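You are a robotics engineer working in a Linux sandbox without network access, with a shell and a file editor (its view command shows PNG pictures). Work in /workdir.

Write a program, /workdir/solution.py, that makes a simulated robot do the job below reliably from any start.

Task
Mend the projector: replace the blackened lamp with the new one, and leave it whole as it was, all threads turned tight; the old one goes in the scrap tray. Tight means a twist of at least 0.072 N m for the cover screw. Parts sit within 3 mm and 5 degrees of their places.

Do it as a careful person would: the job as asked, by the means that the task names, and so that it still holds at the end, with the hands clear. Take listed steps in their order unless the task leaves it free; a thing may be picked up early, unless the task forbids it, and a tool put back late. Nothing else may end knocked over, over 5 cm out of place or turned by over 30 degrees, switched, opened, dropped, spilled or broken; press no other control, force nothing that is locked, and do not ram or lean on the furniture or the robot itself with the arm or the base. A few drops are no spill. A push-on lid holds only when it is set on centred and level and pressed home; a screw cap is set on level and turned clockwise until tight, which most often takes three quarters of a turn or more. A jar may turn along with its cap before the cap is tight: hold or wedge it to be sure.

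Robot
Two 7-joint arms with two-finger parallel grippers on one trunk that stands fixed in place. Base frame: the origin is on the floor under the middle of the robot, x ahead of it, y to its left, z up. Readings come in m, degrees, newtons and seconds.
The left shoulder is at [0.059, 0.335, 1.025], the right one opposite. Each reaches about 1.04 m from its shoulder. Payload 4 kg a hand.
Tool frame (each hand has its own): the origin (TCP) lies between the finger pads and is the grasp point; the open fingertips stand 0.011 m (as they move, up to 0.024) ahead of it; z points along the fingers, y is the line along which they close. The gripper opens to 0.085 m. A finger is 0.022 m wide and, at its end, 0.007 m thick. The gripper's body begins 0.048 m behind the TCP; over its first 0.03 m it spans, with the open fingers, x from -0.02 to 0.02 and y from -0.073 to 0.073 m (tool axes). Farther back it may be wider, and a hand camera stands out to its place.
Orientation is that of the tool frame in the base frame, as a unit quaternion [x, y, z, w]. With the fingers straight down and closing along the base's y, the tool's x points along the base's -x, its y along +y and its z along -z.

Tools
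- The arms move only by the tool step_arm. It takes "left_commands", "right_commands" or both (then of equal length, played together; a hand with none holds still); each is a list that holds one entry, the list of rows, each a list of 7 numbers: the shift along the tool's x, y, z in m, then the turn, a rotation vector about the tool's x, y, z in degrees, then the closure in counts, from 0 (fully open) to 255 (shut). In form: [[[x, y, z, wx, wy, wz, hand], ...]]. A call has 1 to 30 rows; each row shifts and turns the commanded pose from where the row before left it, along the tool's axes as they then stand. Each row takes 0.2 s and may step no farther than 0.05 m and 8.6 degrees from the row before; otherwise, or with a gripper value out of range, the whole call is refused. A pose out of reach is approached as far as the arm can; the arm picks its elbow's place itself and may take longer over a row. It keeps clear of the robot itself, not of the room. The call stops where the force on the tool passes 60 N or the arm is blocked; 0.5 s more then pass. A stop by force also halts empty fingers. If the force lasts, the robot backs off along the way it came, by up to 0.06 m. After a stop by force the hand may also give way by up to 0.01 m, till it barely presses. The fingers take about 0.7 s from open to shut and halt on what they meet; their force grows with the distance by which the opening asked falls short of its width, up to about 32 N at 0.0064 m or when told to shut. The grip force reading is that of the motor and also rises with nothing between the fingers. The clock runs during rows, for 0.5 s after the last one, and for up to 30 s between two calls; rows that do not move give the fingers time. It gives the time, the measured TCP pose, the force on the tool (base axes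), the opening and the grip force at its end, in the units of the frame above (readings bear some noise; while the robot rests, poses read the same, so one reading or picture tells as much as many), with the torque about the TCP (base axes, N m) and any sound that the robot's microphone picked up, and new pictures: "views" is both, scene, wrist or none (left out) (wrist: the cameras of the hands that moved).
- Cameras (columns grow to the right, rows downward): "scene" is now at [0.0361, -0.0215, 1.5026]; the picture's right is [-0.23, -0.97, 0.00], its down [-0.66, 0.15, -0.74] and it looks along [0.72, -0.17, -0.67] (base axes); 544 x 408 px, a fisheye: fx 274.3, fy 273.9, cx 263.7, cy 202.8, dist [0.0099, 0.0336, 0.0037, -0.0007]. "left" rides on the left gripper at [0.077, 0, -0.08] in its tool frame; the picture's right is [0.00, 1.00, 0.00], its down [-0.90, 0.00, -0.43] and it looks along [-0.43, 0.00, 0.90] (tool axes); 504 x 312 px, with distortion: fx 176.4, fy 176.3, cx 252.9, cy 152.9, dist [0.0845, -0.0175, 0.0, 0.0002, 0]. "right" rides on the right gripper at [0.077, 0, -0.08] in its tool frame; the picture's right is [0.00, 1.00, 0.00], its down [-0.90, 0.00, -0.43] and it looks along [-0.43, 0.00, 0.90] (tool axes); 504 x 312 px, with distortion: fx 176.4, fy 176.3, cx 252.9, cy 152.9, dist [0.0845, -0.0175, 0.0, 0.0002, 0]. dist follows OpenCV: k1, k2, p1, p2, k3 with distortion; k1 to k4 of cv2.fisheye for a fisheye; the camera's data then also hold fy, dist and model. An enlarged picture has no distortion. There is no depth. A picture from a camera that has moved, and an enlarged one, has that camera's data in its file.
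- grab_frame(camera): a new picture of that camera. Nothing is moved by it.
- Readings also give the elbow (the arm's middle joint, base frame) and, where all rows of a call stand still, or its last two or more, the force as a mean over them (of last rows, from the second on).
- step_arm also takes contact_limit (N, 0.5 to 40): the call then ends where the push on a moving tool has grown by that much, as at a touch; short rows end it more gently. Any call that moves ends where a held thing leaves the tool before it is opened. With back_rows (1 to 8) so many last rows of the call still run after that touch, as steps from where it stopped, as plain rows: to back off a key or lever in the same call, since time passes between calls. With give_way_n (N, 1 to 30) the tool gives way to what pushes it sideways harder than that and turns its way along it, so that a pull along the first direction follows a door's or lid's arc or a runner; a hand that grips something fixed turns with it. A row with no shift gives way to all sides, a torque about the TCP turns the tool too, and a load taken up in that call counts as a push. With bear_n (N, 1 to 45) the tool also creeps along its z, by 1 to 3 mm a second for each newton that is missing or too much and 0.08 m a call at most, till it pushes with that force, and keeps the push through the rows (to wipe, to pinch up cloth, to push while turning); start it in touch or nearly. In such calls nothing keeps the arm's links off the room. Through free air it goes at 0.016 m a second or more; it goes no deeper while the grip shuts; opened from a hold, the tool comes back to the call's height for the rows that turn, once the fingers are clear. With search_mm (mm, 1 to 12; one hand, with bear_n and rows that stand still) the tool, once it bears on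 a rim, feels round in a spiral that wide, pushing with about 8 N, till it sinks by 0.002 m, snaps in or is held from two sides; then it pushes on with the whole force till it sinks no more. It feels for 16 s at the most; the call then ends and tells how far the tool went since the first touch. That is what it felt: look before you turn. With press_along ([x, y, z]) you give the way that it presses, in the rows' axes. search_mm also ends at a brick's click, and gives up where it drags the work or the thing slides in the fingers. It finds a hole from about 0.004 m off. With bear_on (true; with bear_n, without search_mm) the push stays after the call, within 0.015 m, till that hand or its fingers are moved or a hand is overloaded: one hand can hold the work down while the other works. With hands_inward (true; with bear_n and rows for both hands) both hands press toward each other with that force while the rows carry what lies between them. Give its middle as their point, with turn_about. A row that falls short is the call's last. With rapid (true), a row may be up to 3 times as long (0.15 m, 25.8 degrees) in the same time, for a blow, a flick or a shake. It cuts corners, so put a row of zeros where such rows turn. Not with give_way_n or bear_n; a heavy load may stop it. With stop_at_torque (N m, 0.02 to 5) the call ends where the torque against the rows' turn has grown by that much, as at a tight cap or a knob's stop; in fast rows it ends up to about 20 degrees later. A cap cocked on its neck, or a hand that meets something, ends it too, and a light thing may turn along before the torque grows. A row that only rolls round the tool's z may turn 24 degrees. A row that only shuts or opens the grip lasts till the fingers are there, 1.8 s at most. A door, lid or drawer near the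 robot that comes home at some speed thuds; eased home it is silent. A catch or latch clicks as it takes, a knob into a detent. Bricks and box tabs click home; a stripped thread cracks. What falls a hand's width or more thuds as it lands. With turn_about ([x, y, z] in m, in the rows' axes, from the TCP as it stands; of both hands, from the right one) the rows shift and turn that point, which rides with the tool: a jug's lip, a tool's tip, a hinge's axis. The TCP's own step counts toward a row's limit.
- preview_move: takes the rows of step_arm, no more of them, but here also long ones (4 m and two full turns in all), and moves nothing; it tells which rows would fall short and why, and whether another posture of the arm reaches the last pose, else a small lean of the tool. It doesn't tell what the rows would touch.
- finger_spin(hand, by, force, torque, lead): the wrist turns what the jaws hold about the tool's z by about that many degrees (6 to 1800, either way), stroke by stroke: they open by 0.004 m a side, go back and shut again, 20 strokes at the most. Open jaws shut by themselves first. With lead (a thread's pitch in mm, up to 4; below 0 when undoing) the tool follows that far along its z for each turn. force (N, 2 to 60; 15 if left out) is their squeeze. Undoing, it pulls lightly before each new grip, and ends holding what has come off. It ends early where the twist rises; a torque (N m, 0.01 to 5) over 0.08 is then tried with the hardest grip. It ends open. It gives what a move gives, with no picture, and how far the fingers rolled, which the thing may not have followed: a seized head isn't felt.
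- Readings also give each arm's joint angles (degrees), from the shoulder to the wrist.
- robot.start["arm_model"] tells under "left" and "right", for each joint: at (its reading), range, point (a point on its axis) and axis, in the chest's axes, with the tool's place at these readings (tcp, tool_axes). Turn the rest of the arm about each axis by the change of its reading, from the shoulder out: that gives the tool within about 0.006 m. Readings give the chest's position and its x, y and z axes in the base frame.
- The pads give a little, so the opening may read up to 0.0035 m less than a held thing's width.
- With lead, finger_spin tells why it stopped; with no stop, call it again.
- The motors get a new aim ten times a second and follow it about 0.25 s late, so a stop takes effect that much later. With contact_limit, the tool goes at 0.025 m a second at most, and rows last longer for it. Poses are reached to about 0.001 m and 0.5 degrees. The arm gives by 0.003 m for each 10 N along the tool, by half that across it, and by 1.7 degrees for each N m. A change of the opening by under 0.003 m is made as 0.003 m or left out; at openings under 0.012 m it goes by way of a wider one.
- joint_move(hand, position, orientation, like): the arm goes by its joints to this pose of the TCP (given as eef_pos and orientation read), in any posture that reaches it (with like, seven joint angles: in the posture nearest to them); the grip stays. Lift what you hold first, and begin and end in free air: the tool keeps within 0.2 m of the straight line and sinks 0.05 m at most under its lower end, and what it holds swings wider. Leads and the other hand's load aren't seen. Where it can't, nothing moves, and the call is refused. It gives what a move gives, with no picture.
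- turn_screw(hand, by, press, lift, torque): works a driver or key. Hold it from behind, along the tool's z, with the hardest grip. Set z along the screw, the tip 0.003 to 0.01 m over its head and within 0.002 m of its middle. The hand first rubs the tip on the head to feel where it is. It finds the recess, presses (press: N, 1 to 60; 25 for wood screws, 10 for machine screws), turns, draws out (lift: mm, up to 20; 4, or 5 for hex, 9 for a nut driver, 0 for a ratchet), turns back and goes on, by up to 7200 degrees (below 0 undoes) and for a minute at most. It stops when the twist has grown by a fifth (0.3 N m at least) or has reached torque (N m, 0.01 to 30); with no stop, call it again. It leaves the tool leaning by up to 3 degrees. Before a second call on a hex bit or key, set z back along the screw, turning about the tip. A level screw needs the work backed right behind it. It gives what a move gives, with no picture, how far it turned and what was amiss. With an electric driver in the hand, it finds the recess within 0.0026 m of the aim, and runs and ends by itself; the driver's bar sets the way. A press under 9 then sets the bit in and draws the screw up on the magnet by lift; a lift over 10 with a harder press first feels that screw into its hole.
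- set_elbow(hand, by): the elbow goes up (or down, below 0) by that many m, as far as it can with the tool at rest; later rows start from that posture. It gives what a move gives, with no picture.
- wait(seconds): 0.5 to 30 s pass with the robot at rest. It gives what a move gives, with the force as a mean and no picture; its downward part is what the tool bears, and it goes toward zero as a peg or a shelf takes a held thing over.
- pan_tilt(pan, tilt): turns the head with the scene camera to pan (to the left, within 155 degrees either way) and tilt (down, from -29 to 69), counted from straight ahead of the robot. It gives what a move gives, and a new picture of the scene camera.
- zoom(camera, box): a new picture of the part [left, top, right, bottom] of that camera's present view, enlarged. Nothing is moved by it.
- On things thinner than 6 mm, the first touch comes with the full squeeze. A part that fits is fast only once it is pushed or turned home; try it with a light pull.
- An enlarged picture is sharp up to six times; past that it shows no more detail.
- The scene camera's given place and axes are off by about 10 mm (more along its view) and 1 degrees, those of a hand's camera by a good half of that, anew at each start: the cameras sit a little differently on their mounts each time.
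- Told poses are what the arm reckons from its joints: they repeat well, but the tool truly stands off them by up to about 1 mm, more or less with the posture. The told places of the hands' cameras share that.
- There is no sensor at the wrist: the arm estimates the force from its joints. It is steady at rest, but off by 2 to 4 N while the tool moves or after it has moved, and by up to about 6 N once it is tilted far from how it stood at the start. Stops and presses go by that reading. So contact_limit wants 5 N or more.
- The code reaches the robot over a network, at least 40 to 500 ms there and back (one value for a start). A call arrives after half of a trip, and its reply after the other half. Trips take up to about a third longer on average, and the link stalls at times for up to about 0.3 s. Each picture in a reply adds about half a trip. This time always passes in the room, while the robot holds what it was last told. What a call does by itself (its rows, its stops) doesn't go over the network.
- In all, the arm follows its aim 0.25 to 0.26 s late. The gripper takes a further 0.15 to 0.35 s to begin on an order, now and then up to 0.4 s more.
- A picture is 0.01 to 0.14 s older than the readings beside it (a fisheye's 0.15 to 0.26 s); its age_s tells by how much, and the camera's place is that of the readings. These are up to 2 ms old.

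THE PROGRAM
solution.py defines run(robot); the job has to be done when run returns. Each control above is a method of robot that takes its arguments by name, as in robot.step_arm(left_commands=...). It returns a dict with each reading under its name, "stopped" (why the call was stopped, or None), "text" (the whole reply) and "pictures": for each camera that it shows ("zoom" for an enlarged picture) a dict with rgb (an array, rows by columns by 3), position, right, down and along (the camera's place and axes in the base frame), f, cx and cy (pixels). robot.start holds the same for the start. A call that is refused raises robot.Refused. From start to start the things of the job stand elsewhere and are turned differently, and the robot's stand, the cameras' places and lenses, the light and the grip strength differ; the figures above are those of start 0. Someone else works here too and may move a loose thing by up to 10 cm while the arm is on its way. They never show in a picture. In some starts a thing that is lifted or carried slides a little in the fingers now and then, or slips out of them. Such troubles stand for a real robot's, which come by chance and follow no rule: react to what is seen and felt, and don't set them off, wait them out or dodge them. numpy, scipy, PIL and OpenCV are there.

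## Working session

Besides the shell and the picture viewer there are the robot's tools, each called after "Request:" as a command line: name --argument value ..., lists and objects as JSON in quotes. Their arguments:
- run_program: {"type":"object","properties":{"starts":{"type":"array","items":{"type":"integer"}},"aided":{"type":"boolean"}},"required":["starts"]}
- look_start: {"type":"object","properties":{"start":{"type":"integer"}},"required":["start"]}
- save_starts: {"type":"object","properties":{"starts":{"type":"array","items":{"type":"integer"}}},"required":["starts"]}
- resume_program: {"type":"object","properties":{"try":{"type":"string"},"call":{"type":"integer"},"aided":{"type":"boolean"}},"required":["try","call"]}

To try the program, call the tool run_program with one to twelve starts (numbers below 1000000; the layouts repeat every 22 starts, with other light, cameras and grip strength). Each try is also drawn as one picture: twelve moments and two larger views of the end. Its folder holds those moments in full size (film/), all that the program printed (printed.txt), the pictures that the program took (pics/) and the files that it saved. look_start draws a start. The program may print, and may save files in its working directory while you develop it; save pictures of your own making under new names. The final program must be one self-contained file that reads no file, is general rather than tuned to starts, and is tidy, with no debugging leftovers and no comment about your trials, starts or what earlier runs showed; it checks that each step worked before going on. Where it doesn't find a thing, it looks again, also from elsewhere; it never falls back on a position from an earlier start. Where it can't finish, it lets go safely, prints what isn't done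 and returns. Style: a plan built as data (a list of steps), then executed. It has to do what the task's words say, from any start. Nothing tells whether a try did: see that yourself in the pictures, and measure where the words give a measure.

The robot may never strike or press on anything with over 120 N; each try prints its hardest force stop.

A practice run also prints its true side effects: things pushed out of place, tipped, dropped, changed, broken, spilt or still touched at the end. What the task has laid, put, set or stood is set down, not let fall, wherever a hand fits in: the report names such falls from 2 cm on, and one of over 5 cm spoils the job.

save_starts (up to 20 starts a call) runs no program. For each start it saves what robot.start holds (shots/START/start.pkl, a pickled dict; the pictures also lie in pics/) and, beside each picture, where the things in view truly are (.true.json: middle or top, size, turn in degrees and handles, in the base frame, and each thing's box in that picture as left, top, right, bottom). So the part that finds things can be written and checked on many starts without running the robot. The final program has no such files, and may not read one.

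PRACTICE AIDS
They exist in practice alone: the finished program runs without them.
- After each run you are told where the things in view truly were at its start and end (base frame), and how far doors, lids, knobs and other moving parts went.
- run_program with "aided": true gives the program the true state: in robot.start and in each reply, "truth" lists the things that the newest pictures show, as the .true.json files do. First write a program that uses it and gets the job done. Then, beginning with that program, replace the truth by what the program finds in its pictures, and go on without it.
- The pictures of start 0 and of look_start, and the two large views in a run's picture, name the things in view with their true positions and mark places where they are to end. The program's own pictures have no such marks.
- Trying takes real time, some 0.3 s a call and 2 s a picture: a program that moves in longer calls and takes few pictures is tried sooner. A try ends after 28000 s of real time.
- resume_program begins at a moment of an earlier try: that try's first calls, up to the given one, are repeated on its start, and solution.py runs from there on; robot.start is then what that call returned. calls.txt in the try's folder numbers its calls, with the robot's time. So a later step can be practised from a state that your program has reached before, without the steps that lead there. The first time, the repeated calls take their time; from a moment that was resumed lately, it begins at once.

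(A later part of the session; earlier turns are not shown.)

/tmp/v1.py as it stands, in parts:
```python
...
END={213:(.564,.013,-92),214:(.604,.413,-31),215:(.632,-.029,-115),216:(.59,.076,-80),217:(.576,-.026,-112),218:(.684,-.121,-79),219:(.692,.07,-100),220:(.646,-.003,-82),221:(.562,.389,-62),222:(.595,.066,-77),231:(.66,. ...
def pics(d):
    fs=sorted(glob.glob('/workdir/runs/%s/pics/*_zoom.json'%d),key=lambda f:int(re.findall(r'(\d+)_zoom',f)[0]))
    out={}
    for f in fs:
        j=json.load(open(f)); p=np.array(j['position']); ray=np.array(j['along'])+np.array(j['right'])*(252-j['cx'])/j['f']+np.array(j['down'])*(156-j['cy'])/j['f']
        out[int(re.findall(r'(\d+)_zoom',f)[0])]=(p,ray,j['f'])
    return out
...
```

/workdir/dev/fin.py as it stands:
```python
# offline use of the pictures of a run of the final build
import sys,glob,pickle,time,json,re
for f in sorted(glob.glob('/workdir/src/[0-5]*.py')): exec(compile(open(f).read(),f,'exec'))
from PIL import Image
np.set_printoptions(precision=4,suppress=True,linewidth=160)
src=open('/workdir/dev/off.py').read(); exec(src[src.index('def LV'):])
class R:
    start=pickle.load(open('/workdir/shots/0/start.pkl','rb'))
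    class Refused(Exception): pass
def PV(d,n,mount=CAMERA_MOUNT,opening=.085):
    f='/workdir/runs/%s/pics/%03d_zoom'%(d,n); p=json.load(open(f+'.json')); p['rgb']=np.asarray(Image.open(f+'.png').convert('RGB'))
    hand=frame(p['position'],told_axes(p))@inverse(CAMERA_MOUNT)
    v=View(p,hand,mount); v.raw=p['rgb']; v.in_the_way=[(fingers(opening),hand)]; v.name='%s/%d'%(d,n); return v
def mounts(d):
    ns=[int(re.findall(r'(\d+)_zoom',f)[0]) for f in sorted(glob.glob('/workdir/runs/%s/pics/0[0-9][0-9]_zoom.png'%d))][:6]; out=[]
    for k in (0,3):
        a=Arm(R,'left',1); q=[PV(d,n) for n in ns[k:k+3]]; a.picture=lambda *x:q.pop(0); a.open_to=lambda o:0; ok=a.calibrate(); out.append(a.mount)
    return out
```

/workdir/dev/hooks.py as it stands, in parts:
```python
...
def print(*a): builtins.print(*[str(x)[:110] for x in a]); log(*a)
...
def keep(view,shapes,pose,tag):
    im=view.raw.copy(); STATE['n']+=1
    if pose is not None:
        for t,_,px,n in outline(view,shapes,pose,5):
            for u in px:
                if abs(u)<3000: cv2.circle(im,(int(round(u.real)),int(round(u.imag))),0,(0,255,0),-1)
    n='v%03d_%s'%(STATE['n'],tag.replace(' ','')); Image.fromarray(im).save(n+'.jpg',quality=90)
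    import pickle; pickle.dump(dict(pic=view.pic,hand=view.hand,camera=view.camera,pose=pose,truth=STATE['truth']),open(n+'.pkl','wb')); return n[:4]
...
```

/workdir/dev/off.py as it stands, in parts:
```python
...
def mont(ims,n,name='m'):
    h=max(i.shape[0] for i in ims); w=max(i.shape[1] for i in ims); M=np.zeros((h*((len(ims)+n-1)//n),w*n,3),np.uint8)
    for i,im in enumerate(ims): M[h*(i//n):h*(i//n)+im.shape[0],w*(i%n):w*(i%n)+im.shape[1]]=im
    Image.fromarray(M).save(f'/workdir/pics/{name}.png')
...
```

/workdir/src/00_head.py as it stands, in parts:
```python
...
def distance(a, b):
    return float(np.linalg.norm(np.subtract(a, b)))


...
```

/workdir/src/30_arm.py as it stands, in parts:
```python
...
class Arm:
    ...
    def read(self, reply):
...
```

View /workdir/pics/m252.png

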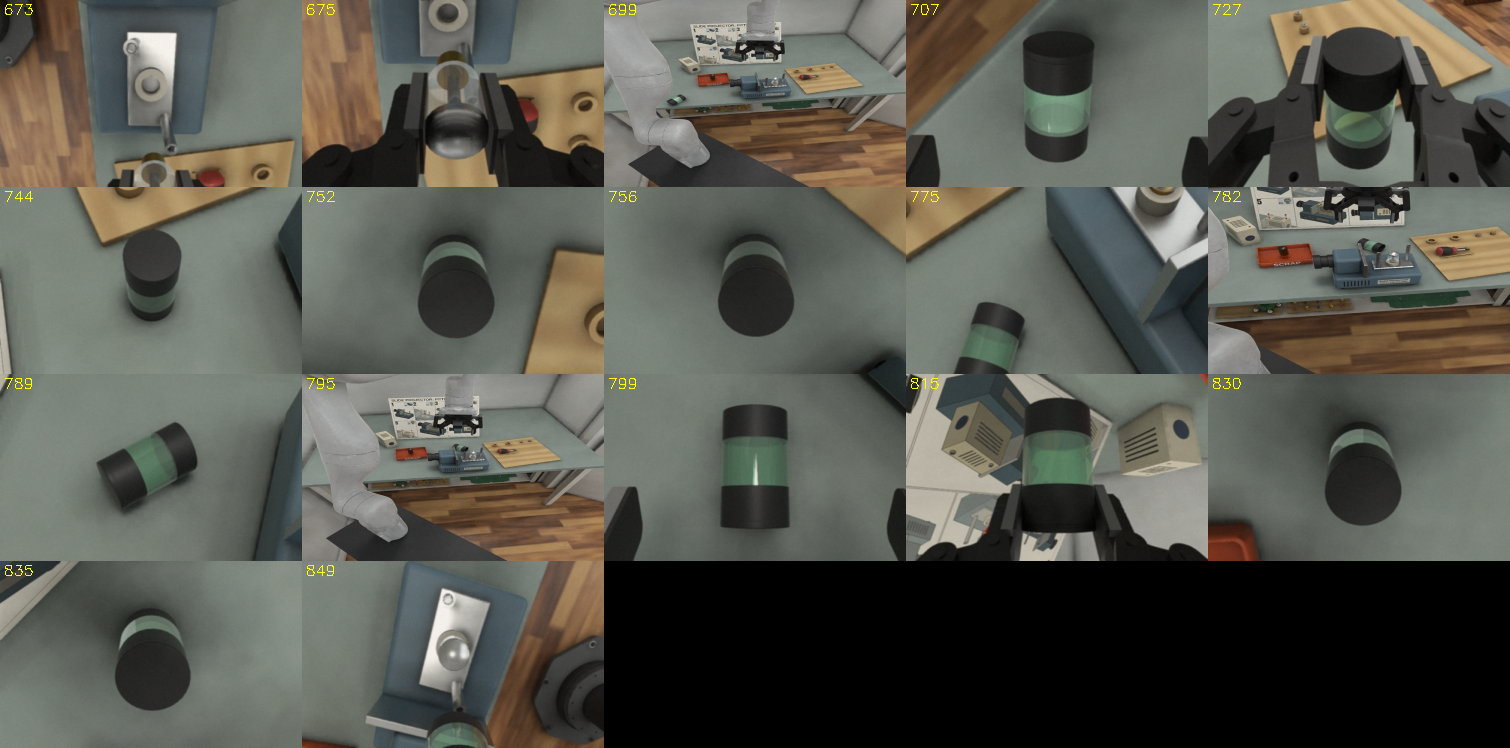

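View /workdir/pics/m214.png

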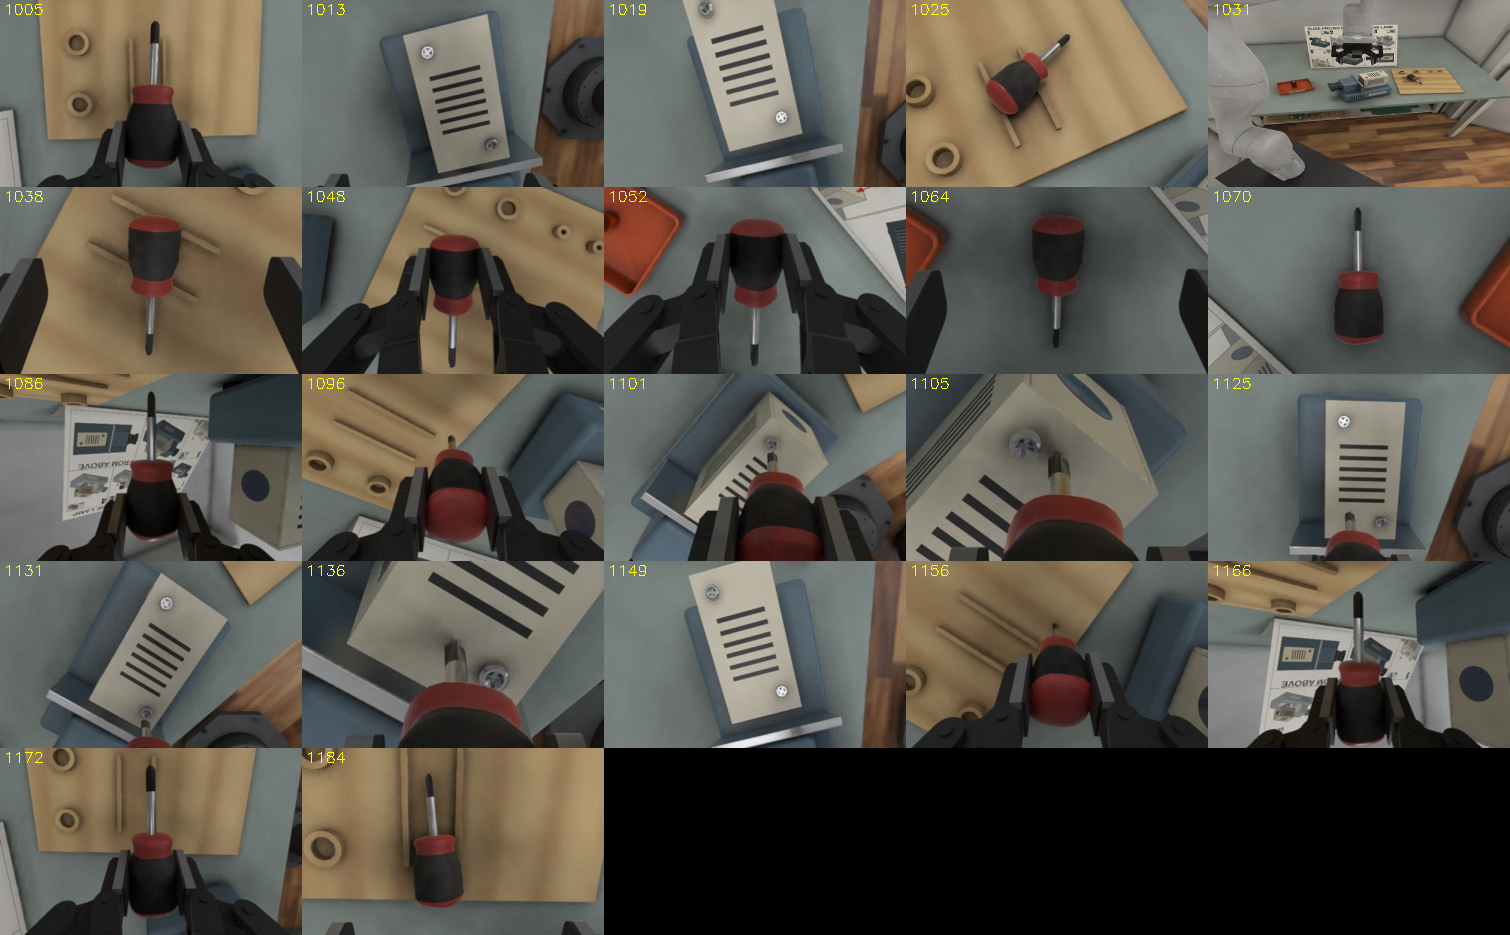

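```bash
cd /workdir && for s in 213 214 215 216 217 218 219 220 221 222 231 252; do echo "$s: pan_tilt at $(grep pan_tilt runs/080_start$s/calls.txt | awk '{printf "%s ",$1}')"; done; cat > /tmp/v4.py <<'EOF'
exec(open('/tmp/v1.py').read().split("if __name__")[0])
for s in END:
    d='080_start%d'%s; P=pics(d)
    print(s,[n for n,(p,r,f) in P.items() if p[2]>1.4])
EOF
python3 /tmp/v4.py
```

```text
213: pan_tilt at 12 17 29 31 36 49 62 75 394 426 846 
214: pan_tilt at 13 18 33 35 40 55 87 100 396 432 973 
215: pan_tilt at 11 16 27 29 34 47 60 73 122 448 490 
216: pan_tilt at 14 19 30 32 37 50 63 76 108 110 150 488 522 
217: pan_tilt at 12 17 29 31 36 49 62 75 391 433 
218: pan_tilt at 11 16 28 30 35 48 61 74 110 112 147 484 522 
219: pan_tilt at 10 15 27 29 34 47 60 73 114 155 476 516 990 
220: pan_tilt at 11 16 27 29 34 47 60 73 381 412 
221: pan_tilt at 14 19 34 36 41 56 88 101 441 474 
222: pan_tilt at 19 24 35 37 42 55 68 81 110 112 153 495 531 
231: pan_tilt at 10 15 27 29 34 47 60 73 396 436 
252: pan_tilt at 15 20 31 33 38 53 85 108 121 123 164 481 525 562 651 732 745 
213 [15, 16, 17, 18, 20, 21, 22, 23, 34, 36, 37, 38, 39, 41, 42, 43, 44, 56, 57, 58, 59, 71, 72, 73, 74, 86, 87, 88, 89, 436, 469, 901]
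214 [17, 18, 19, 20, 22, 23, 24, 25, 40, 42, 43, 44, 45, 47, 48, 49, 50, 65, 66, 67, 68, 103, 104, 105, 106, 118, 119, 120, 121, 439, 476, 1031]
215 [13, 14, 15, 16, 18, 19, 20, 21, 31, 33, 34, 35, 36, 38, 39, 40, 41, 53, 54, 55, 56, 68, 69, 70, 71, 83, 84, 85, 86, 139, 491, 534]
216 [18, 19, 20, 21, 23, 24, 25, 26, 36, 38, 39, 40, 41, 43, 44, 45, 46, 59, 60, 61, 62, 74, 75, 76, 77, 89, 90, 91, 92, 126, 128, 174, 534, 569]
217 [15, 16, 17, 18, 20, 21, 22, 23, 34, 36, 37, 38, 39, 41, 42, 43, 44, 56, 57, 58, 59, 72, 73, 74, 75, 87, 88, 89, 90, 434, 477]
218 [13, 14, 15, 16, 18, 19, 20, 21, 32, 34, 35, 36, 37, 39, 40, 41, 42, 54, 55, 56, 57, 69, 70, 71, 72, 84, 85, 86, 87, 126, 128, 168, 528, 567]
219 [13, 14, 15, 16, 18, 19, 20, 21, 32, 34, 35, 36, 37, 39, 40, 41, 42, 55, 56, 57, 58, 70, 71, 72, 73, 85, 86, 87, 88, 132, 178, 521, 562, 1048]
220 [13, 14, 15, 16, 18, 19, 20, 21, 31, 33, 34, 35, 36, 38, 39, 40, 41, 53, 54, 55, 56, 68, 69, 70, 71, 83, 84, 85, 86, 421, 453]
221 [18, 19, 20, 21, 23, 24, 25, 26, 41, 43, 44, 45, 46, 48, 49, 50, 51, 66, 67, 68, 69, 104, 105, 106, 107, 119, 120, 121, 122, 485, 519]
222 [25, 26, 27, 28, 30, 31, 32, 33, 43, 45, 46, 47, 48, 50, 51, 52, 53, 66, 67, 68, 69, 81, 82, 83, 84, 96, 97, 98, 99, 129, 131, 178, 541, 578]
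231 [12, 13, 14, 15, 17, 18, 19, 20, 31, 33, 34, 35, 36, 38, 39, 40, 41, 53, 54, 55, 56, 68, 69, 70, 71, 83, 84, 85, 86, 436, 477]
252 [19, 20, 21, 22, 24, 25, 26, 27, 37, 39, 40, 41, 42, 44, 45, 46, 47, 62, 63, 64, 65, 100, 101, 102, 103, 126, 127, 128, 129, 140, 142, 188, 525, 570, 608, 609, 610, 611, 699, 782, 783, 784, 785, 795]
```

```bash
cd /workdir && cat > /tmp/v5.py <<'EOF'
exec(open('/tmp/v1.py').read().split("if __name__")[0])
ims=[]
for s,a,b,k in [(215,95,165,8),(216,100,190,8),(218,100,190,8),(219,100,195,8),(222,105,195,8),(219,1020,1090,8),(252,130,205,8),(252,555,660,8)]:
    d='080_start%d'%s; P=pics(d); last=None; keep=[]
    for n,(p,ray,f) in P.items():
        if a<=n<=b:
            if last is None or distance(p,last)>.004: keep.append(n)
            last=p
    print(s,keep)
    row=[]
    for n in keep[:k]:
        im=cv2.resize(PV(d,n).raw,(224,139),interpolation=cv2.INTER_AREA); cv2.putText(im,'%d/%d'%(s,n),(3,14),0,.5,(255,255,0)); row.append(im)
    ims+=row+[np.zeros((139,224,3),np.uint8)]*(k-len(row))
mont(ims,8)
EOF
python3 /tmp/v5.py
```

```text
215 [95, 102, 118, 123, 129, 139, 143, 161]
216 [103, 119, 126, 135, 155, 168, 174, 178]
218 [102, 118, 126, 134, 152, 162, 168, 178]
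219 [115, 118, 124, 132, 137, 150, 156, 178, 181]
222 [105, 110, 124, 129, 139, 159, 178, 182, 194]
219 [1025, 1031, 1037, 1048, 1051, 1062, 1065, 1084]
252 [134, 140, 150, 168, 178, 188, 192]
252 [562, 570, 574, 597, 608, 616, 621, 638, 640, 658]
```

View /workdir/pics/m.png

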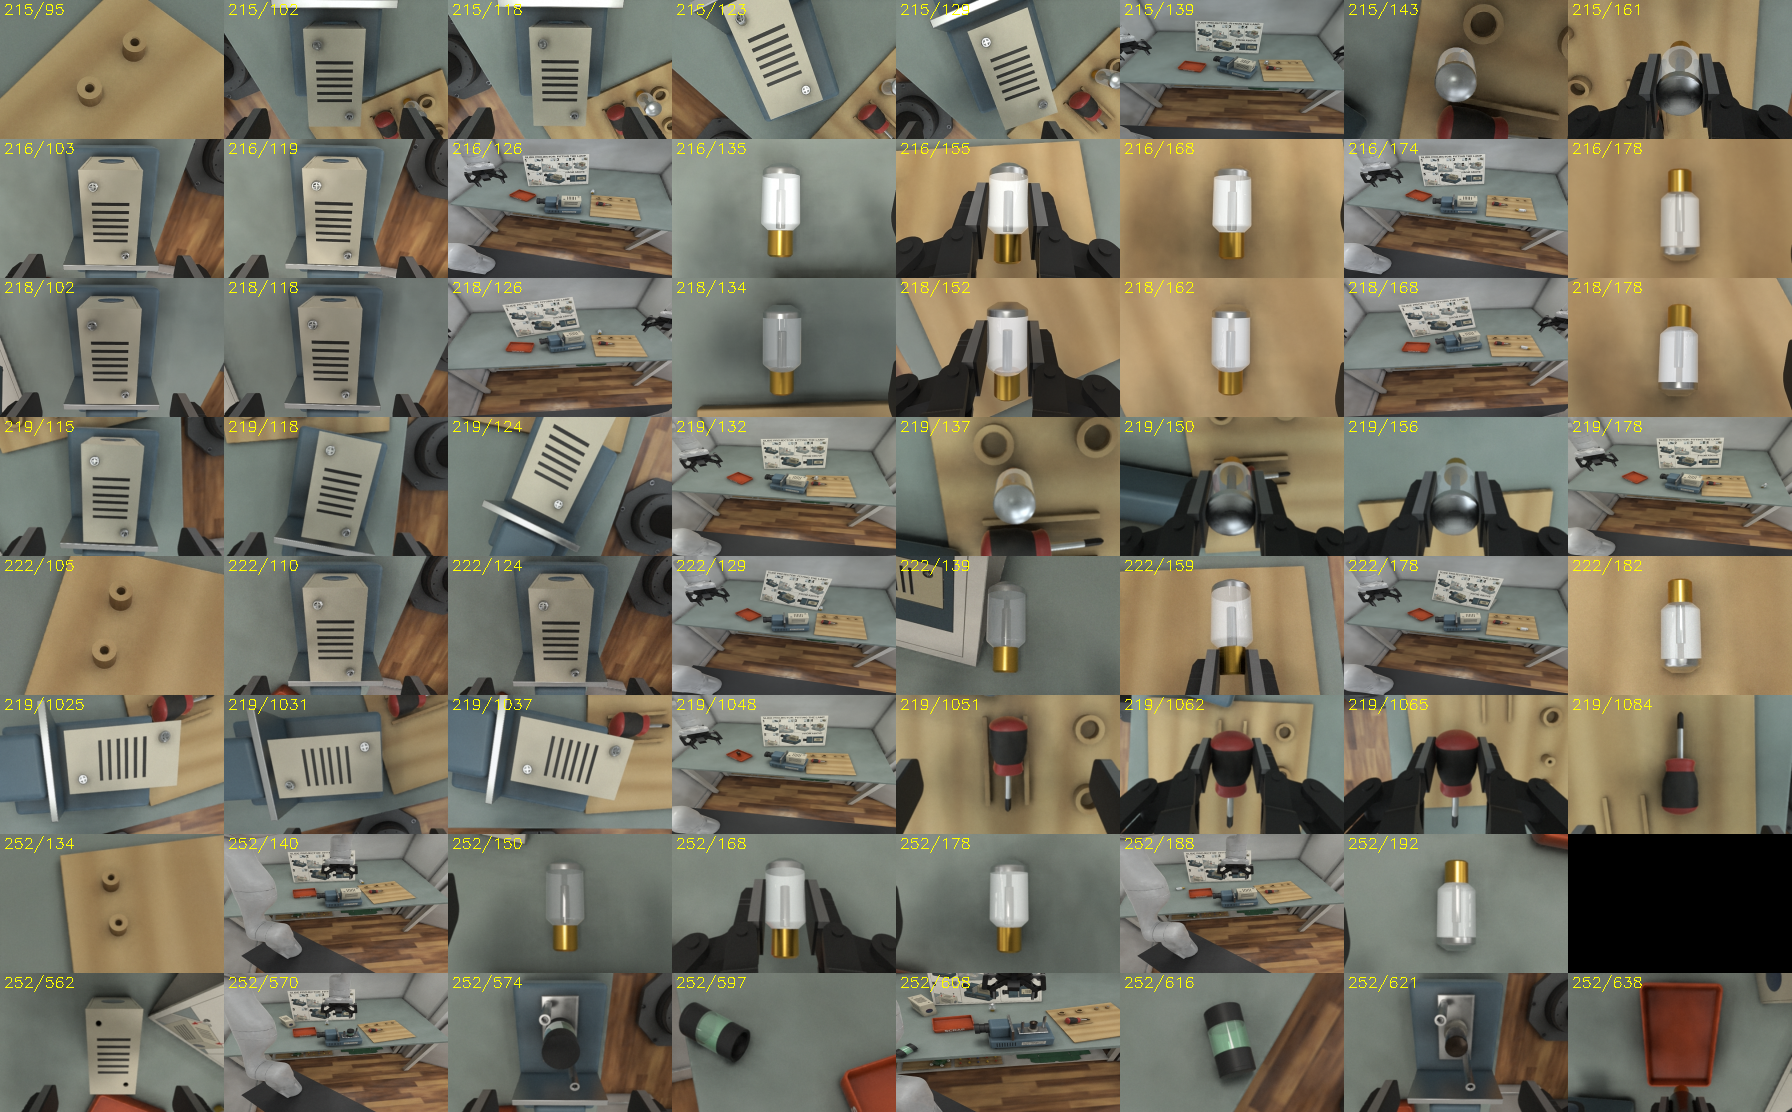

